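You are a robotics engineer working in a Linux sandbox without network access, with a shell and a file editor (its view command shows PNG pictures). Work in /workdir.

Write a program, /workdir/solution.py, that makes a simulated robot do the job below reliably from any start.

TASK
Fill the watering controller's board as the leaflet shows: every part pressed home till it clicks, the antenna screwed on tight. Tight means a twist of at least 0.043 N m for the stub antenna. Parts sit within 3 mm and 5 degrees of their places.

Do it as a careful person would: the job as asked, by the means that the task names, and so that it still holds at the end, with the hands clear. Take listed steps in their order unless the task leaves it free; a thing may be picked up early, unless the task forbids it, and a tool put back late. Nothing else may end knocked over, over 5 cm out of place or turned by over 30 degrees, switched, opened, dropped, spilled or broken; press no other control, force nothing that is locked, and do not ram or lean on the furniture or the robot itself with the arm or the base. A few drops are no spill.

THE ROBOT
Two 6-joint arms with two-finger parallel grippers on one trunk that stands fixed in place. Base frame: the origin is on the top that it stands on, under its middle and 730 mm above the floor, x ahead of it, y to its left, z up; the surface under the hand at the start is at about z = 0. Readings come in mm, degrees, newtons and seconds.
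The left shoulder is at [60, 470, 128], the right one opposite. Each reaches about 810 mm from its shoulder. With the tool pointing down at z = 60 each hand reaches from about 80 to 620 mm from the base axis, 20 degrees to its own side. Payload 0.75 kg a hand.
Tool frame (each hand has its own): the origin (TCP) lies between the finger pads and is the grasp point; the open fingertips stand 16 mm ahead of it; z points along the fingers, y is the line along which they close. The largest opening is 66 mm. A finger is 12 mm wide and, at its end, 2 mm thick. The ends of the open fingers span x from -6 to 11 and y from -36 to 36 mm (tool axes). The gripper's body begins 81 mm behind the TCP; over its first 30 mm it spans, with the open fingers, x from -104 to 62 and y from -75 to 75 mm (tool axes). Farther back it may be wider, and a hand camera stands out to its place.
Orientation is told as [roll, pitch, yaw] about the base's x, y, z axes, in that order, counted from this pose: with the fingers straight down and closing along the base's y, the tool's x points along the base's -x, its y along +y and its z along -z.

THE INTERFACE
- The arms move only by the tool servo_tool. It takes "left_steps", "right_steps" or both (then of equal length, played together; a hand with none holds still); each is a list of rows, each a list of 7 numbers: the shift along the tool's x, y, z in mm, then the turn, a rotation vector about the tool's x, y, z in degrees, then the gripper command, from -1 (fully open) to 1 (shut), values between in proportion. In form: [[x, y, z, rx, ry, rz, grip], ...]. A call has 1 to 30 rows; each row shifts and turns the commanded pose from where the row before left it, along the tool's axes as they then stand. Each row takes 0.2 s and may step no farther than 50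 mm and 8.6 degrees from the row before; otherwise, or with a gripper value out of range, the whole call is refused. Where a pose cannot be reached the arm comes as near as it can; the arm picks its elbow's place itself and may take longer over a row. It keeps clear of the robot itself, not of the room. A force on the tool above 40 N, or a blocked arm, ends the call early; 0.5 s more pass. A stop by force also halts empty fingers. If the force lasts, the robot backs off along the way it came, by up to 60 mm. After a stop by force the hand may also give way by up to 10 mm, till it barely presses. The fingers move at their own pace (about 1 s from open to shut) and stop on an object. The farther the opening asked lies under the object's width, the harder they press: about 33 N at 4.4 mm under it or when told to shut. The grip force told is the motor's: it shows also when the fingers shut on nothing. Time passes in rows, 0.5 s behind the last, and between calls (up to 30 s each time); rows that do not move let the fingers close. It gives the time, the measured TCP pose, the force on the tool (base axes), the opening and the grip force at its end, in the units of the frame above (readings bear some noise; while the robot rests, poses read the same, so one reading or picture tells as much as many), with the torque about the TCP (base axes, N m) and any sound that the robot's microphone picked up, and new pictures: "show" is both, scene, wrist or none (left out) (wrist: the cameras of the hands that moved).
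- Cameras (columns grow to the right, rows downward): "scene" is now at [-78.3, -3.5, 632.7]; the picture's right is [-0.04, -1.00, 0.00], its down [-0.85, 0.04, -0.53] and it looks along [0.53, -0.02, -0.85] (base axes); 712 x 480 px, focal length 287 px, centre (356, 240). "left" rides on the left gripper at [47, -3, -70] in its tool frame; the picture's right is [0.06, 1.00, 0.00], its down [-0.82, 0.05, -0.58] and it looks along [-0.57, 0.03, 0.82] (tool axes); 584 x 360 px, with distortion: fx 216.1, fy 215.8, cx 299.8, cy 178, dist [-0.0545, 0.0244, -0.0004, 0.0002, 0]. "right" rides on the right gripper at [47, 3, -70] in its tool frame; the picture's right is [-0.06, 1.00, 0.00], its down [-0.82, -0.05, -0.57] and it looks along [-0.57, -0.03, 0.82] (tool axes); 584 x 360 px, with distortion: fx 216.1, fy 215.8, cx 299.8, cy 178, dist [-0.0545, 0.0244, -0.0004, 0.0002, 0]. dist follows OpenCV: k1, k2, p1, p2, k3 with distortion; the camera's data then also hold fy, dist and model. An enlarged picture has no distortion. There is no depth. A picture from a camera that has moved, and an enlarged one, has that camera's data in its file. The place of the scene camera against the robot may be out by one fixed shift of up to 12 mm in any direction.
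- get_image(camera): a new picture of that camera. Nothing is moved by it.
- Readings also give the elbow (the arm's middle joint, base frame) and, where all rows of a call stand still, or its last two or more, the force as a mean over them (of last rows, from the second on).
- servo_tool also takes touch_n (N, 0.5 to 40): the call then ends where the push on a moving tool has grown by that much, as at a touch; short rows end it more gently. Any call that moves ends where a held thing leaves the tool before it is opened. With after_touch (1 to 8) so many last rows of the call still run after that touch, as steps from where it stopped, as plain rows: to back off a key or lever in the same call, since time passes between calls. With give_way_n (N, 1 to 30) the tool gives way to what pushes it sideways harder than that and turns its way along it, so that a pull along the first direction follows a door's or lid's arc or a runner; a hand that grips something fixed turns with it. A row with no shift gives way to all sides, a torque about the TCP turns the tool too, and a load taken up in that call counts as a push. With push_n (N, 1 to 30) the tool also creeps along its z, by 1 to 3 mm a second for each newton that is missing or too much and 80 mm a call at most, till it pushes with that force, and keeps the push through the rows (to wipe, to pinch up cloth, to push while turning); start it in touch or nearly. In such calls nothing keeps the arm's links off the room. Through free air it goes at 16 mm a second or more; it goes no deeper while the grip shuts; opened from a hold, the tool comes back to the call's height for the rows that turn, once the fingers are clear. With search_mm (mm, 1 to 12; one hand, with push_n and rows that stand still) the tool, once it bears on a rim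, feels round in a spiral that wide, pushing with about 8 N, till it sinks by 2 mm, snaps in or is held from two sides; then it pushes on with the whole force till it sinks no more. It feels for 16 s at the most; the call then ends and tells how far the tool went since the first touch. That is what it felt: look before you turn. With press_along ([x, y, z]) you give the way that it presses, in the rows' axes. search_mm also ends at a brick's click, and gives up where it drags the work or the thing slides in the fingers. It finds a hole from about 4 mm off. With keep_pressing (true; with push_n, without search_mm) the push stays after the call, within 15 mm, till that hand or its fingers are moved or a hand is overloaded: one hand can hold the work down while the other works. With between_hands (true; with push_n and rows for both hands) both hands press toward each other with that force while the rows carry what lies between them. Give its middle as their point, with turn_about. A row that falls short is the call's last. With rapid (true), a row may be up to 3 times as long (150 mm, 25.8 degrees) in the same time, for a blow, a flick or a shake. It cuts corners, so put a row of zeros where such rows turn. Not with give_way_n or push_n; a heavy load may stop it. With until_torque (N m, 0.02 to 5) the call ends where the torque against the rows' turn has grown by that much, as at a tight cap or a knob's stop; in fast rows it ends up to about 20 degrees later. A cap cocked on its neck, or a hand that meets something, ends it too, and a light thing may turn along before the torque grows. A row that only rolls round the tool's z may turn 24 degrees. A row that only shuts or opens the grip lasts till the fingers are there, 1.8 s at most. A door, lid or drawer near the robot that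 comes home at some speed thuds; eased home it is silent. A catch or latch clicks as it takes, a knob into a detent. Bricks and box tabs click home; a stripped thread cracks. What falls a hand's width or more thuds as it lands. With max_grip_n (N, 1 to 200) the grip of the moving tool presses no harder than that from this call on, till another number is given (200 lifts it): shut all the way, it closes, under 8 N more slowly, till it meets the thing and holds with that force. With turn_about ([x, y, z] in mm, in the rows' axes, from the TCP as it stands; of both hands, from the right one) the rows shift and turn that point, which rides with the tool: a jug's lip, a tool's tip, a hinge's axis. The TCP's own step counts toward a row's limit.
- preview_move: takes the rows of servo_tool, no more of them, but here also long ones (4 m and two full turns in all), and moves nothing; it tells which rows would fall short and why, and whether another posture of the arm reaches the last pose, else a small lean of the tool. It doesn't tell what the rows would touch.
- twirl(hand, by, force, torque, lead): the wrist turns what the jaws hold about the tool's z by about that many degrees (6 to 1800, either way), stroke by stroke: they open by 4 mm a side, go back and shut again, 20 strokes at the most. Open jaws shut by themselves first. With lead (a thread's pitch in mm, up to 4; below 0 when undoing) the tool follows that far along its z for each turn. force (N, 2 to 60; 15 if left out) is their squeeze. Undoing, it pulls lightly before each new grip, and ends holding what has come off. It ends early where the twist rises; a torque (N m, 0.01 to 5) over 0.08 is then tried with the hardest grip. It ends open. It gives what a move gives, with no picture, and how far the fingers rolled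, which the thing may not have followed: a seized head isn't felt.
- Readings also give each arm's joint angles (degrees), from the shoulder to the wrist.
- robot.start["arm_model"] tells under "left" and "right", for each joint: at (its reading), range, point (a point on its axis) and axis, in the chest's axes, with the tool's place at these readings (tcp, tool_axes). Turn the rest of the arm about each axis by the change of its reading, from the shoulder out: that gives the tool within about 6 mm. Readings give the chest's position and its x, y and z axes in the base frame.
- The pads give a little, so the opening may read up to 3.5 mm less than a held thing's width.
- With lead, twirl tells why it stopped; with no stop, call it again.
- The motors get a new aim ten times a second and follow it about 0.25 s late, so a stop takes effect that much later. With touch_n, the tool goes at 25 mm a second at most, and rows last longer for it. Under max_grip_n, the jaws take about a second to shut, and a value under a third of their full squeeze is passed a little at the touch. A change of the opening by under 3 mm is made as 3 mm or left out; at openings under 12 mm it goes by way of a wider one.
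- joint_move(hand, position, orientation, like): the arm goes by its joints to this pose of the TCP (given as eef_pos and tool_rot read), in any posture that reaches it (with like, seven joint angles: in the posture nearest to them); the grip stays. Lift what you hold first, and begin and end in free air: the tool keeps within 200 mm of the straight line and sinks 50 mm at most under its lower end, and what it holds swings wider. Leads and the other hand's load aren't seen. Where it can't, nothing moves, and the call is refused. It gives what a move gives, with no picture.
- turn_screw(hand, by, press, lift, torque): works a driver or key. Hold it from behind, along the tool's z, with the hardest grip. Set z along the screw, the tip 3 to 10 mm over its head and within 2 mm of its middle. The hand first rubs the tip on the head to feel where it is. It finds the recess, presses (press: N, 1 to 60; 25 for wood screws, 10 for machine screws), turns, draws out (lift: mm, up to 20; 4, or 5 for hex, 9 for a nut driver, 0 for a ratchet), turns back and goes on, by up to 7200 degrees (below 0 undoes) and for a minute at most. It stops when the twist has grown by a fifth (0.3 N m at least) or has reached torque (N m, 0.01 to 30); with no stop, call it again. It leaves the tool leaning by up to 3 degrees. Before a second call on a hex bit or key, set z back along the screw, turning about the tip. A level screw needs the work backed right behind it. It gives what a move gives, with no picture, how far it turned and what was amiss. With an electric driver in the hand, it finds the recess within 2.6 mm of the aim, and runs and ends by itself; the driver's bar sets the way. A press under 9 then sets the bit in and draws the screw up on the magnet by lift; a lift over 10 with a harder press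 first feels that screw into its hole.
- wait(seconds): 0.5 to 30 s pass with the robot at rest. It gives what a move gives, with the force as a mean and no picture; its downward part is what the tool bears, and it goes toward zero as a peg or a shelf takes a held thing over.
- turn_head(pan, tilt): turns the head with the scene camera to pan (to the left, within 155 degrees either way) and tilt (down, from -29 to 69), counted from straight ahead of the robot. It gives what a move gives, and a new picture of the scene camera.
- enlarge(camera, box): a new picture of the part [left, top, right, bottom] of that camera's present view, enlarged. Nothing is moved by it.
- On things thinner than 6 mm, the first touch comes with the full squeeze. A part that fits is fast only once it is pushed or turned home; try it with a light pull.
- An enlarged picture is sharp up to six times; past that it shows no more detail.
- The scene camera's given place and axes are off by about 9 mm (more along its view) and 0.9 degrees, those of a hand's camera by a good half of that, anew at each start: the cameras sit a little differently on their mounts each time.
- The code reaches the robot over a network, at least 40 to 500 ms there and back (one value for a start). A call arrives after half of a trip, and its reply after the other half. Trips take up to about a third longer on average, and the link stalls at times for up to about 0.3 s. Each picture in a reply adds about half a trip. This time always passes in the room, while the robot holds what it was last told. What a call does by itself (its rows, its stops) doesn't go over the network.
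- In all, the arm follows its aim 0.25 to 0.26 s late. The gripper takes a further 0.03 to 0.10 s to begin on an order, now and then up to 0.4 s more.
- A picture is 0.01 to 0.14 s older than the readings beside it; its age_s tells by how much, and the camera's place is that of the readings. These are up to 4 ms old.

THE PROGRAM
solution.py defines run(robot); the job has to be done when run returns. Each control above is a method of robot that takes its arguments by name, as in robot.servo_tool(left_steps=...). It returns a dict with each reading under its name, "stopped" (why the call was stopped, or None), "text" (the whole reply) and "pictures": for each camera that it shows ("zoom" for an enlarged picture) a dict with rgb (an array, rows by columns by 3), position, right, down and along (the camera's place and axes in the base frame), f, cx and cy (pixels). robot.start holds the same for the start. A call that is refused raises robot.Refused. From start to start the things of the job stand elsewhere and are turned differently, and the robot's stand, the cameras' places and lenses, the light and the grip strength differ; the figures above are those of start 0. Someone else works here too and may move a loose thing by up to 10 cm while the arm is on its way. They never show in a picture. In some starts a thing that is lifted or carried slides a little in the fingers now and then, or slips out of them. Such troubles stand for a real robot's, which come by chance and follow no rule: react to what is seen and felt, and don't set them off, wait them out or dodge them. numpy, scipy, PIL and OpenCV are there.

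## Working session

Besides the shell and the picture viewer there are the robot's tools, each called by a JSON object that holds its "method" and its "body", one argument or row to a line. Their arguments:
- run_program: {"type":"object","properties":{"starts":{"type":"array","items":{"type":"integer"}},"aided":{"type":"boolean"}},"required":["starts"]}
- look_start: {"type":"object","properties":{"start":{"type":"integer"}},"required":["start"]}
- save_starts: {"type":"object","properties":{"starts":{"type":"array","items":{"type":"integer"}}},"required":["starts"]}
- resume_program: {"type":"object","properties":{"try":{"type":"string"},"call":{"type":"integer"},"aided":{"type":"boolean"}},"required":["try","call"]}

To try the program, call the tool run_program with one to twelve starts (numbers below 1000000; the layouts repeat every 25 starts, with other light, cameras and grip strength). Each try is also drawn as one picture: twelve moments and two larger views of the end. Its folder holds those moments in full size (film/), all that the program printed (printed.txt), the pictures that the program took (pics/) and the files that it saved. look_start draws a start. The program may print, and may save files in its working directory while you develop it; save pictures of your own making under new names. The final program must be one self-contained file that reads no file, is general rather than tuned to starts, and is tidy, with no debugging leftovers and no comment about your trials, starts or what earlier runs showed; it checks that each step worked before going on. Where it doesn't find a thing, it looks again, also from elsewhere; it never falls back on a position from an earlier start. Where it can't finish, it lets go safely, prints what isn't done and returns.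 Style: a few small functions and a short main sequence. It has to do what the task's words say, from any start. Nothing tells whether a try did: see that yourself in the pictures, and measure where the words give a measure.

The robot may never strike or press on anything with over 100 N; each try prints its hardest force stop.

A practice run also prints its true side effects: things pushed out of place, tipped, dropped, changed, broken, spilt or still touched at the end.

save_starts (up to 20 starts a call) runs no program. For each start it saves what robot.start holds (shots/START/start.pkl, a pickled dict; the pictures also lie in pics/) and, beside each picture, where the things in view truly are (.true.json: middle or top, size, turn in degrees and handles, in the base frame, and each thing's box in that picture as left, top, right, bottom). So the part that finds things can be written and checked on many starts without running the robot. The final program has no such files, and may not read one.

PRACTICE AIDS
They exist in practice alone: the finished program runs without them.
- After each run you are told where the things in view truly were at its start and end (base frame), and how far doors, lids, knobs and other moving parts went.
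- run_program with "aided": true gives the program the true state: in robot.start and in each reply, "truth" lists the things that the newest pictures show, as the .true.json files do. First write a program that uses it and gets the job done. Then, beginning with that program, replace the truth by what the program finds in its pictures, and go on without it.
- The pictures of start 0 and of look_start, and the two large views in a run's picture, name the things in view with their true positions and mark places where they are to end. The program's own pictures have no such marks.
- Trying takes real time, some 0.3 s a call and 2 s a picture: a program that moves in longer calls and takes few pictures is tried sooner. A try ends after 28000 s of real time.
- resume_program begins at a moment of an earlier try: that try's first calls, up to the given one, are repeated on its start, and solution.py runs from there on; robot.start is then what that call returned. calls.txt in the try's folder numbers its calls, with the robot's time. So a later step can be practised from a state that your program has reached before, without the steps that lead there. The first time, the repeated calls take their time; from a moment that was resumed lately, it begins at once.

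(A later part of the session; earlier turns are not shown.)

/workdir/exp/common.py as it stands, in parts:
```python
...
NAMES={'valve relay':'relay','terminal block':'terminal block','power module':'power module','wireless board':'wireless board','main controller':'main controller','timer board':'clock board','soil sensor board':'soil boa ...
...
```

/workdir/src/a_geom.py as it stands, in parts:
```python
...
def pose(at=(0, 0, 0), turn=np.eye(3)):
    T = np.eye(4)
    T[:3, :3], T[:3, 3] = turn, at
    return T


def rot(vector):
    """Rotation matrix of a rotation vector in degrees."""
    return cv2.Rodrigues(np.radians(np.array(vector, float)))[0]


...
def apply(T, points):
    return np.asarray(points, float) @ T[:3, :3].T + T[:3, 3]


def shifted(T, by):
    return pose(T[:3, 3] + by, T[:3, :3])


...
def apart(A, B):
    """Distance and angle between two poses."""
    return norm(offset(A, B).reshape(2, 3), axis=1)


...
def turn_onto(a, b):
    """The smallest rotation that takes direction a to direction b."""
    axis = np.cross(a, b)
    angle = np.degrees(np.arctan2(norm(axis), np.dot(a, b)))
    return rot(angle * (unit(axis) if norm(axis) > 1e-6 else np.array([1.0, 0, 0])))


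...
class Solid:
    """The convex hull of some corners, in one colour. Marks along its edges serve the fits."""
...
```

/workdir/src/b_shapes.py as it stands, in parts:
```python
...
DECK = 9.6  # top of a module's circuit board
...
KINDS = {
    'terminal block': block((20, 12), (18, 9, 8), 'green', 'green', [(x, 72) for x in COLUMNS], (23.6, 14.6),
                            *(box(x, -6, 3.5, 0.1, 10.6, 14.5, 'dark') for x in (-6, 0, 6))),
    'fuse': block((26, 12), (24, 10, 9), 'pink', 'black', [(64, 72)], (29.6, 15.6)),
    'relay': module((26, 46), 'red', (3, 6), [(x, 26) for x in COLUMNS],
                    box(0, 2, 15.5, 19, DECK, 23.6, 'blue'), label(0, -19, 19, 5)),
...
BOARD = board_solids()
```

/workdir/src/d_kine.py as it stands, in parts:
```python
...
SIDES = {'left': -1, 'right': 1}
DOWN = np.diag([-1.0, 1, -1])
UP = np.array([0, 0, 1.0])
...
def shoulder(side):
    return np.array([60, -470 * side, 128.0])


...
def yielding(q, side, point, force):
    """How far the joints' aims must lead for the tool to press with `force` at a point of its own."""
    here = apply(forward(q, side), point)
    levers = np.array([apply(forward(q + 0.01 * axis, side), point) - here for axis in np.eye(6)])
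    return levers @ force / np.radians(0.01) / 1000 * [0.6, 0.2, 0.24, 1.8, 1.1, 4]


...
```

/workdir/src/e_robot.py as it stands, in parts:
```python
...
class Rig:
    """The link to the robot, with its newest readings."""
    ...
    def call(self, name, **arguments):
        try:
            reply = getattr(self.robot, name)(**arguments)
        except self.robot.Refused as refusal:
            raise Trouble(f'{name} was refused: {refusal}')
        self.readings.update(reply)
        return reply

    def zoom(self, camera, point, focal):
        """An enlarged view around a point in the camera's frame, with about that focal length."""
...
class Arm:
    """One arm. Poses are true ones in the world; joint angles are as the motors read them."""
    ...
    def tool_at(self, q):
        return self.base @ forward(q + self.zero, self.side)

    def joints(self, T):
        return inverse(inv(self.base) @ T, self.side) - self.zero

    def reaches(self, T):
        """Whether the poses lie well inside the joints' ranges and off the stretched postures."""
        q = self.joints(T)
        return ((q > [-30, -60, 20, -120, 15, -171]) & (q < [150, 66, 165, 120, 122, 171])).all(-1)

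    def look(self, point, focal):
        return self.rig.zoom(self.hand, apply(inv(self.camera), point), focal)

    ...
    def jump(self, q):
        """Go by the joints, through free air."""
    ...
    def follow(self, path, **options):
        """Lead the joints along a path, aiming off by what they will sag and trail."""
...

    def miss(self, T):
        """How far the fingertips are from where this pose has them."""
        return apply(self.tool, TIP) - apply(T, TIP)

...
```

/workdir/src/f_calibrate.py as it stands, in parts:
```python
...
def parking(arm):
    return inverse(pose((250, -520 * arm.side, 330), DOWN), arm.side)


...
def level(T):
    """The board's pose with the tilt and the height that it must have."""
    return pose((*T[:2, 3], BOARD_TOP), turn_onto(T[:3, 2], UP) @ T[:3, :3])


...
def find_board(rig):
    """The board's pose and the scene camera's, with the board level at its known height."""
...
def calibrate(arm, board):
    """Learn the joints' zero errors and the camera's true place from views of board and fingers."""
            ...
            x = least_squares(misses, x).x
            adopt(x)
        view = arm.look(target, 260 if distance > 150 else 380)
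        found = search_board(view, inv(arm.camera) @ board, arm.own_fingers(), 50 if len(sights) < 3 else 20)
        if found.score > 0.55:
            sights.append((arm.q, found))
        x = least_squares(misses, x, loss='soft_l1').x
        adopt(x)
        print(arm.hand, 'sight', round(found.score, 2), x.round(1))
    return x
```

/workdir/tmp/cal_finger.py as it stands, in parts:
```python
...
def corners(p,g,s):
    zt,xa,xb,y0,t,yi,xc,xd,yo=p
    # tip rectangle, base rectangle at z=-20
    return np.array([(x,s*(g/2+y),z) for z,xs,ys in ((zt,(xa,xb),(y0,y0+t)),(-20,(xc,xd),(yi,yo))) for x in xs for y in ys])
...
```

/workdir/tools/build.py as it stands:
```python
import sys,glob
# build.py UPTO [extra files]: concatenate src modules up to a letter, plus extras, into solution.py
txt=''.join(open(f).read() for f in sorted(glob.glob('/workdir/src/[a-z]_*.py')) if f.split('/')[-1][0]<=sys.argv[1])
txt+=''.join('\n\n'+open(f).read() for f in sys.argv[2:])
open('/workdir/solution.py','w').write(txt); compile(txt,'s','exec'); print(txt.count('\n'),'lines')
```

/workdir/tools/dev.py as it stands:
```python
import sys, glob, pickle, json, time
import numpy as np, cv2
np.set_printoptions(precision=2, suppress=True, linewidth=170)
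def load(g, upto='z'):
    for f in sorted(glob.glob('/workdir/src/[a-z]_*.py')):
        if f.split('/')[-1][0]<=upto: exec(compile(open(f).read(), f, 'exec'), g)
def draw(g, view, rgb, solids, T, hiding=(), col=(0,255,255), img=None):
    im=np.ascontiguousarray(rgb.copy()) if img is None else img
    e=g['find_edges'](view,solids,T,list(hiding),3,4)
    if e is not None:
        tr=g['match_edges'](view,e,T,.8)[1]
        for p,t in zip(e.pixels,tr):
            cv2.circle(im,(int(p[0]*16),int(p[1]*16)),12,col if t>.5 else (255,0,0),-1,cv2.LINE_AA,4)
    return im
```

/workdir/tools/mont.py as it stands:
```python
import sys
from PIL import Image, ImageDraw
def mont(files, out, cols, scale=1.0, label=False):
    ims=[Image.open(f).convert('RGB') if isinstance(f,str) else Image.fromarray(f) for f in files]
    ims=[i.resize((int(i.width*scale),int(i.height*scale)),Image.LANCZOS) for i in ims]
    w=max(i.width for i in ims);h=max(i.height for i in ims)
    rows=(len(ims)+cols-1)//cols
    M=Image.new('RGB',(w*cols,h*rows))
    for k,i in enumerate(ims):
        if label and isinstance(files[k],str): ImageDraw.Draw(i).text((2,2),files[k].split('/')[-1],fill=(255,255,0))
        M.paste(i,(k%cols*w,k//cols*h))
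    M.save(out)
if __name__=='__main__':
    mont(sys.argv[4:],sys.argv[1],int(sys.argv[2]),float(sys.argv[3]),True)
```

```bash
cd /workdir
ls runs/012_start3/pics/*.png | wc -l; ls runs/012_start3/pics/*.png | tr '\n' ' ' | sed 's/runs.012_start3.pics.//g'; cat tmp/cal_models.py | head -90
```

```text
57
000_left.png 000_right.png 000_scene.png 003_scene.png 004_scene.png 005_zoom.png 007_zoom.png 008_zoom.png 010_zoom.png 011_zoom.png 014_zoom.png 016_zoom.png 019_zoom.png 021_zoom.png 025_zoom.png 026_zoom.png 028_zoom.png 031_zoom.png 033_zoom.png 036_zoom.png 038_zoom.png 044_zoom.png 053_zoom.png 055_zoom.png 068_zoom.png 075_zoom.png 084_zoom.png 086_zoom.png 099_zoom.png 108_zoom.png 116_zoom.png 119_zoom.png 134_zoom.png 142_zoom.png 150_zoom.png 152_zoom.png 167_zoom.png 175_zoom.png 187_zoom.png 189_zoom.png 200_zoom.png 206_zoom.png 215_zoom.png 217_zoom.png 232_zoom.png 239_zoom.png 248_zoom.png 250_zoom.png 265_zoom.png 273_zoom.png 281_zoom.png 283_zoom.png 298_zoom.png 305_zoom.png 317_zoom.png 319_zoom.png 329_zoom.png import sys; sys.path.insert(0,'tools')
from dev import *
from mont import mont
load(globals())
GREYS={'black':(-9,-.55,.55),'dark':(-9,-.2,.4),'light':(-.25,9,.3),'any':(-9,9,9)}
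HUES={'red':(24,.5,18),'blue':(-98,.45,25),'green':(165,.4,22),'purple':(-65,.3,22),'yellow':(79,.5,14),'teal':(-149,.45,18),'orange':(54,.65,13),'pink':(-2,.3,20),'pcb':(180,.25,30)}
def B(*p,c,r=0,free='xywdh'): return dict(k='b',p=list(map(float,p)),c=c,r=r,free=free)
def Dc(*p,c,free='xywh'): return dict(k='d',p=[p[0],p[1],p[2],0,p[3],p[4]],c=c,free=free)
def pcb(w,d,c): return B(0,0,w,d,7.4,9,c=c,r=1.5,free='l')
def plug(x,y,w,d): return B(x,y,w,d,0,7.4,c='black',free='')
M={
'relay':[pcb(26,46,'red'),B(0,17,15.2,5.1,0,7.4,c='black',free='ywdl'),B(0,-17,7.6,5.1,0,7.4,c='black',free='ywdl'),B(0,3,15,19,9,24,c='blue')],
'main':[pcb(34,60,'purple'),plug(0,24,25.4,5.1),plug(0,-24,17.8,5.1),B(0,5,20,22,9,18,c='light',r=1.2),B(0,26,9,7,9,12,c='light',r=1.2)],
'clock':[pcb(26,38,'blue'),B(0,13,7.6,5.1,0,7.4,c='black',free='yl'),B(0,-13,12.7,5.1,0,7.4,c='black',free='yl'),Dc(0,3,23,9,16,c='black'),Dc(0,3,20,16,18,c='any')],
'soil':[pcb(22,34,'light'),plug(0,11,12.7,5.1),plug(0,-11,5.1,5.1),B(0,5,10,10,9,19,c='blue'),B(0,-5,5,5,9,10.5,c='black')],
'power':[pcb(24,42,'yellow'),plug(0,15,10.2,5.1),plug(0,-15,17.8,5.1),B(0,2,16,16,9,23,c='black'),Dc(-5,16,7,9,20,c='blue'),Dc(5,16,7,9,20,c='blue')],
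'wifi':[pcb(26,48,'dark'),B(0,18,5.1,5.1,0,7.4,c='black',free='yl'),B(0,-18,12.7,5.1,0,7.4,c='black',free='yl'),B(0,2,16,22,9,18,c='light',r=1.2)],
'display':[pcb(46,38,'teal'),plug(-17,0,5.1,12.7),plug(17,0,5.1,22.9),B(0,2,40,28,9,17,c='dark'),B(0,2,35,23,17,17.1,c='blue',free='xywd')],
'alarm':[pcb(32,22,'orange'),plug(-10,0,5.1,7.6),plug(10,0,5.1,5.1),Dc(0,2,14,9,19.5,c='dark')],
'terminal':[B(0,0,20,12,8,21,c='green',r=.8,free='dl'),B(0,0,18,10,0,8,c='green',free='wdl')]+[B(x,-6,3.6,.1,10.5,14.1,c='dark',free='xwlh') for x in (-5.8,0,5.8)],
'fuse':[B(0,0,26,13,9,22,c='pink',r=1,free='dl'),B(0,0,24,11,0,9,c='pink',free='wdl')],
}
def mk(d,p=None):
    p=p if p is not None else d['p']
    return box(*p,d['c'],d['r']) if d['k']=='b' else disc(p[0],p[1],p[2],p[4],p[5],d['c'])
def calibrate(model,views,poses,iters=6,hid=None):
    for it in range(iters):
        solids=[mk(d) for d in model]
        idx=[(k,'xywdlh'.index(ch)) for k,d in enumerate(model) for ch in d['free']]
        n=len(idx); H=np.eye(n)*.3; g=np.zeros(n); sc=[]
        for i,v in enumerate(views):
            h=hid[i] if hid else []
            f=fit(v,solids,poses[i],reach=6,spacing=4,hiding=h); poses[i]=T=f.pose; sc.append(f.score)
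            blur=max(4-it,1)
            e=find_edges(v,solids,T,h,max(8-it,3),4)
            if e is None or f.score<.2: continue
            miss,tr,J=match_edges(v,e,T,blur)
            w=tr*e.weight/(1+(miss/blur)**2)
            Jp=np.zeros((len(miss),n))
            for j,(k,a) in enumerate(idx):
                rows=e.source[:,0]==k
                if not rows.any(): continue
                p=list(model[k]['p']); p[a]+=.01
                s2=object.__new__(Solid); s2.ends=solids[k].ends; s2.corners=mk(model[k],p).corners
                d=(s2.along(e.source[rows,1].astype(int),e.source[rows,2])[0]-e.points[rows])/.01
                Jp[rows,j]=((d@T[:3,:3].T)*J[rows,:3]).sum(1)
            A=J.T@(J*w[:,None])+np.eye(6)*1e-3; C=J.T@(Jp*w[:,None])
            H+=Jp.T@(Jp*w[:,None])-C.T@inv(A)@C; g+=Jp.T@(w*miss)-C.T@inv(A)@(J.T@(w*miss))
        st=np.linalg.solve(H,g)
        for j,(k,a) in enumerate(idx): model[k]['p'][a]+=st[j]
    return np.array(sc),np.sqrt(np.diag(inv(H)))
def ups(n):
    i=np.arange(n)+.5; z=1-2*i/n; a=i*2.39996
    return np.c_[np.sqrt(1-z*z)*np.cos(a),np.sqrt(1-z*z)*np.sin(a),z]
if __name__=='__main__':
    names={'valve relay':'relay','main controller':'main','timer board':'clock','soil sensor board':'soil','power module':'power','wireless board':'wifi','display module':'display','alarm buzzer':'alarm','terminal block':'terminal','fuse':'fuse'}
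    sets={}
    for run in ('0','12','23'):
        P=pickle.load(open(f'runs/007_start{run}/data.pkl','rb'))
        for d in P['out']:
            nm=names.get(d['tag'].split('_')[0])
            if nm: sets.setdefault((nm,run,d['tag']),[]).append(d)
    ims=[]; allp={}
    for nm in sys.argv[1:] or M:
        solids=[mk(d) for d in M[nm]]; views=[];poses=[];rgbs=[]
        for (n2,run,tag),ds in sets.items():
            if n2!=nm: continue
            vs=[View(d['pic'],bench_grey(d['pic']['rgb'])) for d in ds]
            tilt=float(tag.split('_')[1]) if '_' in tag else 90
            def place(v,R): 
                p=v.rays(v.size/2)*140
                return pose(p-R@[0,0,10],R)
            v=vs[2]; pa=Patch(v,v.rays(v.size/2)*140,48)
            az=[0] if tilt in(0,180) else ([0] if tilt==90 else range(0,360,45))
            cands=[]
            for a in az:
                for yaw in range(0,360,10):
                    R=v.read[:3,:3].T@rot([0,0,yaw])@rot([-tilt,0,0])@rot([0,0,a])
                    cands.append(pa.best_place(solids,place(v,R)))
            cands.sort(key=lambda c:-c[0])
            fs=[fit(v,solids,c[1],reach=20) for c in cands[:8]]
            best=max(fs,key=lambda f:f.score*pa.best_place(solids,f.pose)[0])
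            Rw=v.read[:3,:3]@best.pose[:3,:3]
            for v,d in zip(vs,ds):
                pa=Patch(v,v.rays(v.size/2)*140,48)
                fs=[]
                for dz in (-5,0,5):
                    c=pa.best_place(solids,place(v,v.read[:3,:3].T@rot([0,0,dz])@Rw))
                    fs.append(fit(v,solids,c[1],reach=16))
                views.append(v);poses.append(max(fs,key=lambda f:f.score).pose);rgbs.append(d['pic']['rgb'])
```

```bash
cd /workdir; python - <<'E'
import sys; sys.path.insert(0,'tools')
from dev import *
from mont import mont
from PIL import Image
def im(n,b): return np.uint8(255*(np.array(Image.open(f'runs/012_start3/pics/{n}_zoom.png').convert('RGB').crop(b))/255)**.7)
mont([im(n,(120,20,480,340)) for n in ('142','150','167','273','281','298')],'tmp/a.png',3,1.2)
E
```

```text
(no output)
```

View /workdir/tmp/a.png

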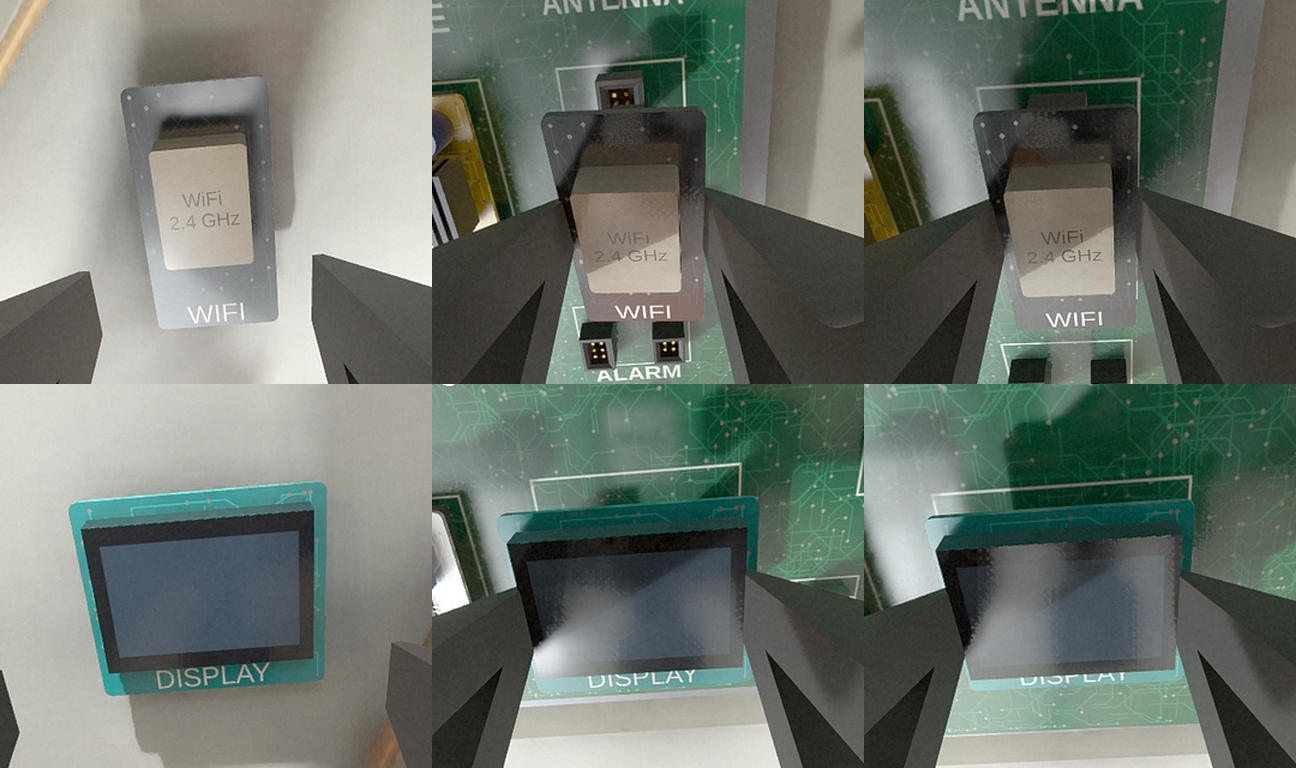

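```bash
cd /workdir; df -h . | tail -1; python - <<'E'
s=open('/workdir/src/e_robot.py').read()
s=s.replace('''    def miss(self, T):''','''    def raised(self, q, level, load):
        """The posture lifted till the hand and its load are all above a level."""
        T = self.tool_at(q)
        rise = level - apply(T, np.vstack([HAND_CORNERS, load]))[:, 2].min()
        if rise <= 0:
            return q
        straight = self.joints(shifted(T, rise * UP))
        if straight[2] > 15 and abs(straight - q).max() < 40:
            return straight
        return q - np.eye(6)[1] * np.degrees(rise / norm(T[:2, 3] - shoulder(self.side)[:2]))

    def route(self, start, end, level, load):
        """Joint angles from one posture up, across above a level, and down to another."""
        def leg(a, b, pace):
            count = int(max(apart(self.tool_at(a), self.tool_at(b)) / (pace, 7.5))) + 1
            return list(np.linspace(a, b, max(count, int(abs(b - a).max() / 7.5) + 1) + 1)[1:])

        high = self.raised(start, level, load), self.raised(end, level, load)
        across = [self.raised(q, level, load) for q in leg(*high, 38)]
        return leg(start, high[0], 30) + across + leg(high[1], end, 25)

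    def miss(self, T):''')
open('/workdir/src/e_robot.py','w').write(s)
E
echo "HAND_CORNERS = np.vstack([s.corners for s in fingers(66) + finger_roots(66) + HAND_BODY])" >> src/d_kine.py
cat > exp/collect.py <<'E'
def run(robot):
    out=[]; zoom=Rig.zoom; st={}
    def spy(self,camera,point,focal):
        v=zoom(self,camera,point,focal); st['pic']=self.readings['pictures']['zoom']; st['truth']=self.readings.get('truth'); return v
    Rig.zoom=spy
    rig=Rig(robot); arms={h:Arm(rig,h) for h in SIDES}
    for a in arms.values(): a.jump(parking(a))
    r=rig.call('turn_head',pan=0,tilt=58); truth=list(r['truth']); whole=r['pictures']['scene']
    board,scene=find_board(rig)
    for x in (190,420):
        for y in (310,0,-310):
            rig.zoom('scene',apply(inv(scene),[x,y,15]),1100); out.append(dict(tag='tile',pic=st['pic'],cam=scene))
            truth+=[t for t in st['truth'] if not any(t['name']==u['name'] and t['centre']==u['centre'] for u in truth)]
    tb=[t for t in truth if t['name']=='carrier board'][0]
    W=board@inv(pose([*tb['centre'][:2],24],rot([0,0,tb['yaw']])))
    rng=np.random.default_rng(int(abs(robot.start['left_eef_pos'][0]*10)))
    for h,arm in arms.items():
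        calibrate(arm,board)
        arm.jump(arm.joints(pose((300,-arm.side*280,150),DOWN))); v=arm.look(apply(arm.tool,[0,0,100]),216); out.append(dict(tag='mat',hand=h,pic=st['pic']))
        todo=[(i,t) for i,t in enumerate(truth) if t['name'] not in('carrier board','antenna holder') and t['centre'][2]<50 and (t['centre'][1]>0)==(h=='left') and (t['name'] in NAMES or t['name'] in('plug-in fuse','encoder cap','stub antenna'))]
        for i,t in sorted(todo,key=lambda e:e[1]['centre'][1]):
            p=apply(W,t['centre']); n=0
            for k in range(200):
                lean=rng.normal(size=3)*[14,14,0]*(1+n)
                R=rot(lean)@rot([0,0,rng.uniform(-180,180)])@DOWN
                T=pose(p-R@[3,0,65+25*(t['name']=='stub antenna')],R)
                C=apply(T,HAND_CORNERS)
                near=norm(np.array([u['centre'][:2] for u in truth if u['name']=='stub antenna'] or [[999,999]])-p[:2])<110
                if norm(lean)>40 or not arm.reaches(T) or C[:,2].min()<48 or C[:,0].max()>board[0,3]+250 or norm(C[:,:2],axis=1).min()<70: continue
                if near and C[:,2].min()<88: T=shifted(T,[0,0,88-C[:,2].min()])
                if not arm.reaches(T) or (n and abs(arm.joints(T)-arm.q).max()>110): continue
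                try: arm.follow(arm.route(arm.q,arm.joints(T),95,np.zeros((0,3))))
                except Trouble as e: print(e); arm.jump(parking(arm)); break
                arm.look(p,560); out.append(dict(tag='part',hand=h,index=i,pic=st['pic'],cam=arm.camera,mount=arm.mount)); n+=1
                if n==2: break
        arm.follow(arm.route(arm.q,parking(arm),95,np.zeros((0,3))))
    for o in out: o['pic']=dict(o['pic'],rgb=cv2.imencode('.png',o['pic']['rgb'])[1])
    pickle.dump(dict(out=out,truth=truth,W=W,board=board,scene=scene,whole=whole,greys=rig.greys),open('data.pkl','wb'))
E
sed -i "s/        print(arm.hand, 'sight', round(found.score, 2), x.round(1))/        print(round(found.score, 2), end=' ')/" src/f_calibrate.py
python tools/build.py f exp/common.py exp/collect.py; python - <<'E'
import re
txt=open('/workdir/truth_all.txt').read().split('--- ')[1:]
for t in txt:
    L=t.split('\n'); odd=[]
    for l in L[1:]:
        m=re.match(r'\s+(\D+?)\s+\[.*?\] \[.*?\] (\S+) (\d+)',l)
        if m and int(m[3])>5 and 'terminal' not in m[1]: odd.append(m[1].split()[0]+m[3])
    print(L[0],*odd,end='; ')
E
```

```text
/dev/vda        252G  1.9G   80G   3% /
934 lines
0 display7 timer41 valve180 wireless17; 1; 2; 3; 4 wireless38; 5 alarm49 soil61 timer27; 6 timer24 valve18; 7 soil61; 8 display7 main6 valve18; 9 timer41 valve180; 10 soil61 timer24; 11 soil29; 12 timer41 wireless180; 13 valve111; 14 valve18; 15 valve18; 16; 17 alarm27 valve18 wireless38; 18 display8 soil61 valve30 wireless38; 19 valve111; 20 wireless38; 21 valve111; 22 timer47; 23 soil124 valve18; 24 display6 valve18; 
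```

{"method": "run_program", "body": {
  "starts": [0,4,5,12,13,17,18,23],
  "aided": true
}}

```text
start 0: the program ran to its end; ended at 212 s after 104 calls; force stops 0; side effects: none; picture: runs/013_start0/film.png
truly, at the start (base frame, mm): carrier board middle [329.0, -65.0, 26.0], turned -90.0 degrees; valve relay middle [353.0, 127.0, 23.0], turned -95.0 degrees; terminal block middle [470.0, 158.0, 17.0], turned 10.0 degrees; valve relay middle [162.0, 316.0, 12.0], turned 6.0 degrees; terminal block middle [458.0, -22.0, 17.0], turned -71.0 degrees; valve relay middle [353.0, 274.0, 23.0], turned -70.0 degrees; terminal block middle [465.0, -76.0, 17.0], turned 29.0 degrees; valve relay middle [509.0, -161.0, 23.0], turned -171.0 degrees; terminal block middle [500.0, -86.0, 17.0], turned 178.0 degrees; power module middle [334.0, -260.0, 23.0], turned -88.0 degrees; wireless board middle [199.0, -341.0, 15.0], turned 49.0 degrees; main controller middle [268.0, 130.0, 20.0], turned -89.0 degrees; timer board middle [188.0, 161.0, 10.0], turned -158.0 degrees; soil sensor board middle [316.0, 196.0, 21.0], turned 29.0 degrees; display module middle [184.0, -115.0, 9.0], turned 28.0 degrees; alarm buzzer middle [280.0, -312.0, 21.0], turned 159.0 degrees
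truly, at the end (base frame, mm): carrier board middle [329.0, -65.0, 26.0], turned -90.0 degrees; valve relay middle [353.0, 127.0, 23.0], turned -95.0 degrees; terminal block middle [470.0, 158.0, 17.0], turned 10.0 degrees; valve relay middle [162.0, 316.0, 12.0], turned 6.0 degrees; terminal block middle [458.0, -22.0, 17.0], turned -71.0 degrees; valve relay middle [353.0, 274.0, 23.0], turned -70.0 degrees; terminal block middle [465.0, -76.0, 17.0], turned 29.0 degrees; valve relay middle [509.0, -161.0, 23.0], turned -171.0 degrees; terminal block middle [500.0, -86.0, 17.0], turned 178.0 degrees; power module middle [334.0, -260.0, 23.0], turned -88.0 degrees; wireless board middle [199.0, -341.0, 15.0], turned 49.0 degrees; main controller middle [268.0, 130.0, 20.0], turned -89.0 degrees; timer board middle [188.0, 161.0, 10.0], turned -158.0 degrees; soil sensor board middle [316.0, 196.0, 21.0], turned 29.0 degrees; display module middle [184.0, -115.0, 9.0], turned 28.0 degrees; alarm buzzer middle [280.0, -312.0, 21.0], turned 159.0 degrees
board 0.78
0.77 0.82 0.72 0.66 0.8 0.73 0.84 0.78 0.74

start 4: the program ran to its end; ended at 236 s after 107 calls; force stops 0; side effects: none; picture: runs/013_start4/film.png
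truly, at the start (base frame, mm): carrier board middle [279.0, -15.0, 26.0], turned -90.0 degrees; valve relay middle [456.0, 137.0, 23.0], turned 174.0 degrees; terminal block middle [446.0, -27.0, 17.0], turned -170.0 degrees; valve relay middle [218.0, 211.0, 23.0], turned 135.0 degrees; terminal block middle [468.0, 17.0, 17.0], turned 178.0 degrees; valve relay middle [135.0, 252.0, 12.0], turned 17.0 degrees; terminal block middle [424.0, 16.0, 17.0], turned -130.0 degrees; valve relay middle [401.0, 170.0, 23.0], turned 154.0 degrees; terminal block middle [398.0, -232.0, 17.0], turned -19.0 degrees; power module middle [450.0, -116.0, 23.0], turned 147.0 degrees; wireless board middle [132.0, -304.0, 10.0], turned 78.0 degrees; main controller middle [121.0, 145.0, 9.0], turned -128.0 degrees; timer board middle [284.0, 372.0, 20.0], turned -28.0 degrees; soil sensor board middle [205.0, 342.0, 21.0], turned 170.0 degrees; display module middle [229.0, -241.0, 19.0], turned 82.0 degrees; alarm buzzer middle [288.0, -344.0, 21.0], turned -107.0 degrees
truly, at the end (base frame, mm): carrier board middle [279.0, -15.0, 26.0], turned -90.0 degrees; valve relay middle [456.0, 137.0, 23.0], turned 174.0 degrees; terminal block middle [446.0, -27.0, 17.0], turned -170.0 degrees; valve relay middle [218.0, 211.0, 23.0], turned 135.0 degrees; terminal block middle [468.0, 17.0, 17.0], turned 178.0 degrees; valve relay middle [135.0, 252.0, 12.0], turned 17.0 degrees; terminal block middle [424.0, 16.0, 17.0], turned -130.0 degrees; valve relay middle [401.0, 170.0, 23.0], turned 154.0 degrees; terminal block middle [398.0, -232.0, 17.0], turned -19.0 degrees; power module middle [450.0, -116.0, 23.0], turned 147.0 degrees; wireless board middle [132.0, -304.0, 10.0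], turned 78.0 degrees; main controller middle [121.0, 145.0, 9.0], turned -128.0 degrees; timer board middle [284.0, 372.0, 20.0], turned -28.0 degrees; soil sensor board middle [205.0, 342.0, 21.0], turned 170.0 degrees; display module middle [229.0, -241.0, 19.0], turned 82.0 degrees; alarm buzzer middle [288.0, -344.0, 21.0], turned -107.0 degrees
board 0.81
0.7 0.82 0.8 0.86 0.83 0.8 0.69 0.78 0.75 0.85 0.79 0.79

start 5: the program ran to its end; ended at 169 s after 101 calls; force stops 0; side effects: none; picture: runs/013_start5/film.png
truly, at the start (base frame, mm): carrier board middle [328.0, -65.0, 26.0], turned -90.0 degrees; valve relay middle [409.0, 116.0, 23.0], turned -50.0 degrees; terminal block middle [497.0, 36.0, 17.0], turned -178.0 degrees; valve relay middle [324.0, 189.0, 23.0], turned -97.0 degrees; terminal block middle [488.0, -4.0, 17.0], turned -135.0 degrees; valve relay middle [271.0, 138.0, 23.0], turned -82.0 degrees; terminal block middle [519.0, -174.0, 17.0], turned -171.0 degrees; valve relay middle [475.0, 127.0, 23.0], turned 153.0 degrees; terminal block middle [449.0, -131.0, 17.0], turned 99.0 degrees; power module middle [368.0, -277.0, 23.0], turned -28.0 degrees; wireless board middle [358.0, -347.0, 20.0], turned -159.0 degrees; main controller middle [156.0, 15.0, 9.0], turned -97.0 degrees; timer board middle [210.0, 190.0, 15.0], turned 54.0 degrees; soil sensor board middle [343.0, 353.0, 10.0], turned -73.0 degrees; display module middle [167.0, -327.0, 8.0], turned -8.0 degrees; alarm buzzer middle [189.0, -271.0, 9.0], turned -27.0 degrees
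truly, at the end (base frame, mm): carrier board middle [295.0, -86.0, 26.0], turned -90.0 degrees; valve relay middle [409.0, 116.0, 23.0], turned -50.0 degrees; terminal block middle [497.0, 36.0, 17.0], turned -178.0 degrees; valve relay middle [324.0, 189.0, 23.0], turned -97.0 degrees; terminal block middle [488.0, -4.0, 17.0], turned -135.0 degrees; valve relay middle [271.0, 138.0, 23.0], turned -82.0 degrees; terminal block middle [519.0, -174.0, 17.0], turned -171.0 degrees; valve relay middle [475.0, 127.0, 23.0], turned 153.0 degrees; terminal block middle [449.0, -131.0, 17.0], turned 99.0 degrees; power module middle [368.0, -277.0, 23.0], turned -28.0 degrees; wireless board middle [358.0, -347.0, 20.0], turned -159.0 degrees; main controller middle [156.0, 15.0, 9.0], turned -97.0 degrees; timer board middle [210.0, 190.0, 15.0], turned 54.0 degrees; soil sensor board middle [343.0, 353.0, 10.0], turned -73.0 degrees; display module middle [167.0, -327.0, 8.0], turned -8.0 degrees; alarm buzzer middle [189.0, -271.0, 9.0], turned -27.0 degrees
board 0.78
0.84 0.83 0.13 0.27 0.18 0.22 0.16 0.43 0.13

start 12: the program ran to its end; ended at 205 s after 101 calls; force stops 0; side effects: none; picture: runs/013_start12/film.png
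truly, at the start (base frame, mm): carrier board middle [318.0, -16.0, 26.0], turned -91.0 degrees; valve relay middle [346.0, 175.0, 23.0], turned -96.0 degrees; terminal block middle [395.0, -209.0, 17.0], turned 119.0 degrees; valve relay middle [321.0, 264.0, 23.0], turned 178.0 degrees; terminal block middle [510.0, -97.0, 17.0], turned 77.0 degrees; valve relay middle [306.0, 330.0, 23.0], turned 14.0 degrees; terminal block middle [476.0, -226.0, 17.0], turned -159.0 degrees; valve relay middle [420.0, 206.0, 23.0], turned -165.0 degrees; terminal block middle [477.0, 195.0, 17.0], turned -122.0 degrees; power module middle [489.0, -162.0, 23.0], turned -172.0 degrees; wireless board middle [155.0, -178.0, 9.0], turned -64.0 degrees; main controller middle [261.0, 179.0, 20.0], turned -90.0 degrees; timer board middle [186.0, 274.0, 10.0], turned -2.0 degrees; soil sensor board middle [241.0, 355.0, 21.0], turned -114.0 degrees; display module middle [240.0, -265.0, 19.0], turned -99.0 degrees; alarm buzzer middle [212.0, -348.0, 21.0], turned 108.0 degrees
truly, at the end (base frame, mm): carrier board middle [318.0, -16.0, 26.0], turned -91.0 degrees; valve relay middle [346.0, 175.0, 23.0], turned -96.0 degrees; terminal block middle [395.0, -209.0, 17.0], turned 119.0 degrees; valve relay middle [321.0, 264.0, 23.0], turned 178.0 degrees; terminal block middle [510.0, -97.0, 17.0], turned 77.0 degrees; valve relay middle [306.0, 330.0, 23.0], turned 14.0 degrees; terminal block middle [476.0, -226.0, 17.0], turned -159.0 degrees; valve relay middle [420.0, 206.0, 23.0], turned -165.0 degrees; terminal block middle [477.0, 195.0, 17.0], turned -122.0 degrees; power module middle [489.0, -162.0, 23.0], turned -172.0 degrees; wireless board middle [155.0, -178.0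, 9.0], turned -64.0 degrees; main controller middle [261.0, 179.0, 20.0], turned -90.0 degrees; timer board middle [186.0, 274.0, 10.0], turned -2.0 degrees; soil sensor board middle [241.0, 355.0, 21.0], turned -114.0 degrees; display module middle [240.0, -265.0, 19.0], turned -99.0 degrees; alarm buzzer middle [212.0, -348.0, 21.0], turned 108.0 degrees
board 0.81
0.42 0.81 0.86 0.79 0.7 0.82 0.74 0.85 0.79 0.75

start 13: the program ran to its end; ended at 197 s after 99 calls; force stops 0; side effects: none; picture: runs/013_start13/film.png
truly, at the start (base frame, mm): carrier board middle [329.0, -65.0, 26.0], turned -90.0 degrees; valve relay middle [490.0, 128.0, 23.0], turned -51.0 degrees; terminal block middle [391.0, -239.0, 17.0], turned 107.0 degrees; valve relay middle [169.0, 156.0, 12.0], turned 35.0 degrees; terminal block middle [453.0, -46.0, 17.0], turned 175.0 degrees; valve relay middle [175.0, 300.0, 12.0], turned -36.0 degrees; terminal block middle [430.0, -256.0, 17.0], turned 11.0 degrees; valve relay middle [495.0, -144.0, 23.0], turned 58.0 degrees; terminal block middle [451.0, -199.0, 17.0], turned 84.0 degrees; power module middle [508.0, -254.0, 23.0], turned 21.0 degrees; wireless board middle [169.0, -134.0, 9.0], turned -32.0 degrees; main controller middle [159.0, 64.0, 9.0], turned -179.0 degrees; timer board middle [301.0, 241.0, 20.0], turned -58.0 degrees; soil sensor board middle [304.0, 310.0, 21.0], turned 134.0 degrees; display module middle [176.0, -268.0, 8.0], turned -109.0 degrees; alarm buzzer middle [291.0, -340.0, 21.0], turned 128.0 degrees
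truly, at the end (base frame, mm): carrier board middle [329.0, -65.0, 26.0], turned -90.0 degrees; valve relay middle [490.0, 128.0, 23.0], turned -51.0 degrees; terminal block middle [391.0, -239.0, 17.0], turned 107.0 degrees; valve relay middle [169.0, 156.0, 12.0], turned 35.0 degrees; terminal block middle [453.0, -46.0, 17.0], turned 175.0 degrees; valve relay middle [175.0, 300.0, 12.0], turned -36.0 degrees; terminal block middle [430.0, -256.0, 17.0], turned 11.0 degrees; valve relay middle [495.0, -144.0, 23.0], turned 58.0 degrees; terminal block middle [451.0, -199.0, 17.0], turned 84.0 degrees; power module middle [508.0, -254.0, 23.0], turned 21.0 degrees; wireless board middle [169.0, -134.0, 9.0], turned -32.0 degrees; main controller middle [159.0, 64.0, 9.0], turned -179.0 degrees; timer board middle [301.0, 241.0, 20.0], turned -58.0 degrees; soil sensor board middle [238.0, 274.0, 21.0], turned 133.0 degrees; display module middle [176.0, -268.0, 8.0], turned -109.0 degrees; alarm buzzer middle [291.0, -340.0, 21.0], turned 128.0 degrees
board 0.78
0.75 0.81 0.72 0.7 0.82 0.74 0.85 0.8 0.74

start 17: the program ran to its end; ended at 166 s after 108 calls; force stops 0; side effects: none; picture: runs/013_start17/film.png
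truly, at the start (base frame, mm): carrier board middle [329.0, -65.0, 26.0], turned -90.0 degrees; valve relay middle [332.0, 118.0, 23.0], turned 163.0 degrees; terminal block middle [522.0, -217.0, 17.0], turned -22.0 degrees; valve relay middle [232.0, 346.0, 18.0], turned 37.0 degrees; terminal block middle [517.0, -280.0, 17.0], turned -27.0 degrees; valve relay middle [322.0, 292.0, 23.0], turned 32.0 degrees; terminal block middle [476.0, -58.0, 17.0], turned -120.0 degrees; valve relay middle [414.0, 133.0, 23.0], turned -177.0 degrees; terminal block middle [488.0, -179.0, 17.0], turned 51.0 degrees; power module middle [330.0, -240.0, 23.0], turned -89.0 degrees; wireless board middle [181.0, -200.0, 10.0], turned 115.0 degrees; main controller middle [166.0, 45.0, 9.0], turned 77.0 degrees; timer board middle [180.0, 170.0, 9.0], turned 37.0 degrees; soil sensor board middle [173.0, 306.0, 10.0], turned -60.0 degrees; display module middle [259.0, -270.0, 19.0], turned -85.0 degrees; alarm buzzer middle [194.0, -112.0, 15.0], turned -176.0 degrees
truly, at the end (base frame, mm): carrier board middle [329.0, -65.0, 26.0], turned -90.0 degrees; valve relay middle [332.0, 118.0, 23.0], turned 163.0 degrees; terminal block middle [522.0, -217.0, 17.0], turned -22.0 degrees; valve relay middle [232.0, 346.0, 18.0], turned 37.0 degrees; terminal block middle [517.0, -280.0, 17.0], turned -27.0 degrees; valve relay middle [322.0, 292.0, 23.0], turned 32.0 degrees; terminal block middle [476.0, -58.0, 17.0], turned -120.0 degrees; valve relay middle [414.0, 133.0, 23.0], turned -177.0 degrees; terminal block middle [488.0, -179.0, 17.0], turned 51.0 degrees; power module middle [330.0, -240.0, 23.0], turned -89.0 degrees; wireless board middle [181.0, -200.0,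 10.0], turned 115.0 degrees; main controller middle [166.0, 45.0, 9.0], turned 77.0 degrees; timer board middle [180.0, 170.0, 9.0], turned 37.0 degrees; soil sensor board middle [173.0, 306.0, 10.0], turned -60.0 degrees; display module middle [259.0, -270.0, 19.0], turned -85.0 degrees; alarm buzzer middle [194.0, -112.0, 15.0], turned -176.0 degrees
board 0.8
0.79 0.85 0.78 0.69 0.81 0.73 0.83 0.78 0.75

start 18: the program ran to its end; ended at 183 s after 106 calls; force stops 0; side effects: none; picture: runs/013_start18/film.png
truly, at the start (base frame, mm): carrier board middle [278.0, -15.0, 26.0], turned -90.0 degrees; valve relay middle [304.0, 177.0, 23.0], turned -95.0 degrees; terminal block middle [350.0, -233.0, 17.0], turned -158.0 degrees; valve relay middle [214.0, 351.0, 23.0], turned 124.0 degrees; terminal block middle [442.0, -222.0, 17.0], turned 39.0 degrees; valve relay middle [304.0, 382.0, 19.0], turned 157.0 degrees; terminal block middle [462.0, 4.0, 17.0], turned -71.0 degrees; valve relay middle [412.0, 208.0, 23.0], turned 40.0 degrees; terminal block middle [443.0, 133.0, 17.0], turned -174.0 degrees; power module middle [284.0, -210.0, 23.0], turned -88.0 degrees; wireless board middle [131.0, -268.0, 10.0], turned 153.0 degrees; main controller middle [110.0, 153.0, 9.0], turned -41.0 degrees; timer board middle [237.0, 270.0, 20.0], turned -4.0 degrees; soil sensor board middle [139.0, 259.0, 10.0], turned -95.0 degrees; display module middle [135.0, -97.0, 9.0], turned 38.0 degrees; alarm buzzer middle [131.0, -24.0, 10.0], turned -80.0 degrees
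truly, at the end (base frame, mm): carrier board middle [278.0, -15.0, 26.0], turned -90.0 degrees; valve relay middle [304.0, 177.0, 23.0], turned -95.0 degrees; terminal block middle [350.0, -233.0, 17.0], turned -158.0 degrees; valve relay middle [214.0, 351.0, 23.0], turned 124.0 degrees; terminal block middle [442.0, -222.0, 17.0], turned 39.0 degrees; valve relay middle [304.0, 382.0, 19.0], turned 157.0 degrees; terminal block middle [462.0, 4.0, 17.0], turned -71.0 degrees; valve relay middle [412.0, 208.0, 23.0], turned 40.0 degrees; terminal block middle [443.0, 133.0, 17.0], turned -174.0 degrees; power module middle [284.0, -210.0, 23.0], turned -88.0 degrees; wireless board middle [131.0, -268.0, 10.0], turned 153.0 degrees; main controller middle [110.0, 153.0, 9.0], turned -41.0 degrees; timer board middle [237.0, 270.0, 20.0], turned -4.0 degrees; soil sensor board middle [139.0, 259.0, 10.0], turned -95.0 degrees; display module middle [135.0, -97.0, 9.0], turned 38.0 degrees; alarm buzzer middle [131.0, -24.0, 10.0], turned -80.0 degrees
board 0.83
0.7 0.82 0.81 0.86 0.85 0.79 0.66 0.81 0.75 0.85 0.78 0.77

start 23: the program ran to its end; ended at 191 s after 102 calls; force stops 0; side effects: none; picture: runs/013_start23/film.png
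truly, at the start (base frame, mm): carrier board middle [329.0, -65.0, 26.0], turned -90.0 degrees; valve relay middle [492.0, 88.0, 23.0], turned -148.0 degrees; terminal block middle [509.0, -21.0, 17.0], turned 32.0 degrees; valve relay middle [179.0, 203.0, 12.0], turned -145.0 degrees; terminal block middle [457.0, -285.0, 17.0], turned -138.0 degrees; valve relay middle [317.0, 339.0, 18.0], turned -131.0 degrees; terminal block middle [495.0, 12.0, 17.0], turned -122.0 degrees; valve relay middle [345.0, 128.0, 23.0], turned 136.0 degrees; terminal block middle [461.0, -110.0, 17.0], turned 40.0 degrees; power module middle [405.0, -267.0, 23.0], turned -89.0 degrees; wireless board middle [360.0, -312.0, 20.0], turned 77.0 degrees; main controller middle [191.0, 70.0, 9.0], turned -179.0 degrees; timer board middle [315.0, 236.0, 20.0], turned -62.0 degrees; soil sensor board middle [204.0, 352.0, 10.0], turned 114.0 degrees; display module middle [159.0, -84.0, 8.0], turned -120.0 degrees; alarm buzzer middle [225.0, -373.0, 21.0], turned -88.0 degrees
truly, at the end (base frame, mm): carrier board middle [329.0, -65.0, 26.0], turned -90.0 degrees; valve relay middle [492.0, 88.0, 23.0], turned -148.0 degrees; terminal block middle [509.0, -21.0, 17.0], turned 32.0 degrees; valve relay middle [179.0, 203.0, 12.0], turned -145.0 degrees; terminal block middle [457.0, -285.0, 17.0], turned -138.0 degrees; valve relay middle [317.0, 339.0, 18.0], turned -131.0 degrees; terminal block middle [495.0, 12.0, 17.0], turned -122.0 degrees; valve relay middle [345.0, 128.0, 23.0], turned 136.0 degrees; terminal block middle [461.0, -110.0, 17.0], turned 40.0 degrees; power module middle [405.0, -267.0, 23.0], turned -89.0 degrees; wireless board middle [360.0, -312.0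, 20.0], turned 77.0 degrees; main controller middle [191.0, 70.0, 9.0], turned -179.0 degrees; timer board middle [315.0, 236.0, 20.0], turned -62.0 degrees; soil sensor board middle [204.0, 352.0, 10.0], turned 114.0 degrees; display module middle [159.0, -84.0, 8.0], turned -120.0 degrees; alarm buzzer middle [225.0, -373.0, 21.0], turned -88.0 degrees
board 0.77
0.76 0.83 0.75 0.7 0.84 0.75 0.85 0.81 0.75
```

```bash
cd /workdir
cat > tmp/t2.py <<'E'
import sys; sys.path.insert(0,'tools')
from dev import *
load(globals(),'d')
for n,k in KINDS.items():
    vol=np.array([ConvexHull(s.corners).volume for s in k.solids]); com=vol@np.array([s.middle for s in k.solids])/vol.sum()
    hull=Solid(k.corners,'any'); out=[]
    for pl in hull.planes:
        h=-(pl[:3]@com+pl[3]); pts=k.corners[abs(k.corners@pl[:3]+pl[3])<.02]
        R=turn_onto(pl[:3],-UP); flat=((pts-com)@R.T)[:,:2]
        try: m=-ConvexHull(flat).equations[:,2].max()
        except Exception: continue
        if m>-1.5: out.append((round(np.degrees(np.arccos(-pl[2]))),round(np.degrees(np.arctan2(pl[1],pl[0]))),round(np.degrees(np.arctan2(m,h)))))
    print(n,com,sorted(set(out))[:16])
P=pickle.load(open('runs/013_start4/data.pkl','rb'))
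for t in P['truth'][16:]: print(t)
E
python tmp/t2.py
```

```text
terminal block [-0.   -0.01 11.41] [(0, 0, 21), (89, -90, -7), (90, -90, 8), (90, 0, 19), (90, 90, 30), (90, 180, 19), (180, 0, 32)]
fuse [ 0.    0.   11.15] [(0, 0, 24), (84, -165, -6), (84, -90, -13), (84, -15, -6), (84, 0, -3), (84, 15, -6), (84, 90, -13), (84, 165, -6), (84, 180, -3), (90, -165, -6), (90, -90, 20), (90, -15, -6), (90, 0, 9), (90, 15, -6), (90, 90, 20), (90, 165, -6)]
relay [ 0.    1.95 12.74] [(0, 0, 26), (41, -174, 4), (41, -6, 4), (57, 0, 12), (57, 180, 12), (70, -90, 9), (70, 90, 8), (111, 0, 34), (111, 180, 34), (129, 45, -5), (129, 90, 9), (129, 135, -5), (135, -135, -3), (135, -45, -3), (138, -90, 1), (180, 0, 36)]
wireless board [ 0.   -0.02 10.61] [(0, 0, 24), (38, 6, 13), (38, 174, 13), (51, 0, -1), (51, 180, -1), (63, -105, -1), (63, -75, -1), (70, -90, 7), (70, 90, 6), (90, -90, -2), (90, 0, -4), (90, 90, -2), (90, 180, -4), (122, 0, 9), (122, 180, 9), (180, 0, 49)]
power module [ 0.    1.43 12.16] [(0, 0, 31), (49, 7, 2), (49, 173, 2), (70, -90, 10), (70, 0, 1), (70, 90, 8), (70, 180, 1), (104, 90, 9), (107, 0, 29), (107, 180, 29), (111, 75, -4), (111, 105, -4), (114, 68, -2), (114, 112, -2), (133, -135, -1), (133, -45, -1)]
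soil board [0.   3.07 9.22] [(0, 0, 31), (43, -171, 5), (43, -9, 5), (61, 0, 14), (61, 180, 14), (70, -90, 8), (70, 90, 15), (90, -90, 1), (90, 0, 2), (90, 90, 2), (90, 180, 2), (124, 0, 28), (124, 90, 16), (124, 180, 28), (153, -90, 14), (180, 0, 12)]
clock board [ 0.    1.7  10.57] [(0, 0, 27), (41, 5, 13), (41, 175, 13), (51, 0, -2), (51, 180, -2), (59, 75, -3), (59, 105, -3), (70, -90, 11), (70, 90, 12), (90, -90, -3), (90, 0, -4), (90, 90, -3), (90, 180, -4), (105, 0, 4), (105, 180, 4), (122, -175, -3)]
main controller [0.   3.08 9.83] [(0, 0, 49), (45, -176, -4), (45, -4, -4), (63, 0, -2), (63, 180, -2), (70, -90, -2), (70, 90, 2), (90, -90, 0), (90, 0, -1), (90, 90, 0), (90, 180, -1), (131, 0, -3), (131, 180, -3), (180, 0, 52)]
alarm [-0.34  1.19 10.48] [(0, 0, 12), (44, -87, 2), (44, 87, -8), (49, -90, 4), (49, 90, 14), (60, -15, -5), (60, 15, -1), (62, 165, -3), (70, 0, 12), (70, 180, 11), (90, -90, -4), (90, 0, -3), (90, 90, -5), (90, 180, -3), (97, 90, 12), (124, -90, 13)]
display [ 0.6   1.3  11.04] [(0, 0, 36), (32, 98, -4), (55, -165, -3), (70, 0, 9), (70, 180, 8), (90, -90, -4), (90, -45, -3), (90, 0, -4), (90, 90, -5), (90, 180, -3), (113, 90, -2), (180, 0, 62)]
knob [0. 0. 8.] [(0, 0, 51), (90, -172, 7), (90, -158, 7), (90, -142, 7), (90, -128, 7), (90, -112, 7), (90, -98, 7), (90, -82, 7), (90, -68, 7), (90, -52, 7), (90, -38, 7), (90, -22, 7), (90, -8, 7), (90, 8, 7), (90, 22, 7), (90, 38, 7)]
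antenna [ 0.    0.   23.97] [(0, 0, 14), (92, -173, 7), (92, -158, 7), (92, -142, 7), (92, -128, 7), (92, -112, 7), (92, -97, 7), (92, -83, 7), (92, -68, 7), (92, -52, 7), (92, -38, 7), (92, -22, 7), (92, -7, 7), (92, 7, 7), (92, 22, 7), (92, 38, 7)]
```

```bash
cd /workdir; cat > tmp/t2.py <<'E'
import sys; sys.path.insert(0,'tools')
from dev import *
for st in (0,4,12,13,17,18,23):
    P=pickle.load(open(f'runs/013_start{st}/data.pkl','rb'))
    print(st,len(P['truth']),[t['name'] for t in P['truth'][16:]],len(P['out']))
import subprocess
print(subprocess.run("grep -rhoE '(encoder cap|stub antenna|antenna holder|plug-in fuse)[^}]*' runs/00[4-7]*/printed.txt runs/*/pics/*.json shots/*/pics/*.json | sort | uniq | head -8",shell=True,capture_output=True,text=True).stdout[:1500])
P=pickle.load(open('runs/007_start0/data.pkl','rb')); print(P.keys()); print({d['tag'] for d in P['out']})
seen={}
for d in P['out']:
    for t in (d.get('read') or {}).get('truth',[]) or []:
        if t['name'] in('encoder cap','stub antenna','antenna holder','plug-in fuse'): seen[t['name'],tuple(t['centre'])]=t
for t in seen.values(): print(t)
E
python tmp/t2.py
```

```text
0 16 [] 38
4 16 [] 38
12 16 [] 38
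13 16 [] 38
17 16 [] 38
18 16 [] 38
23 16 [] 38

dict_keys(['out', 'truth', 'model'])
{'wireless board_17', 'knob', 'fuse', 'valve relay_0', 'power module_0', 'alarm buzzer_0', 'display module_7', 'board', 'main controller_0', 'antenna', 'valve relay_180', 'soil sensor board_0', 'timer board_41', 'terminal block_90'}
```

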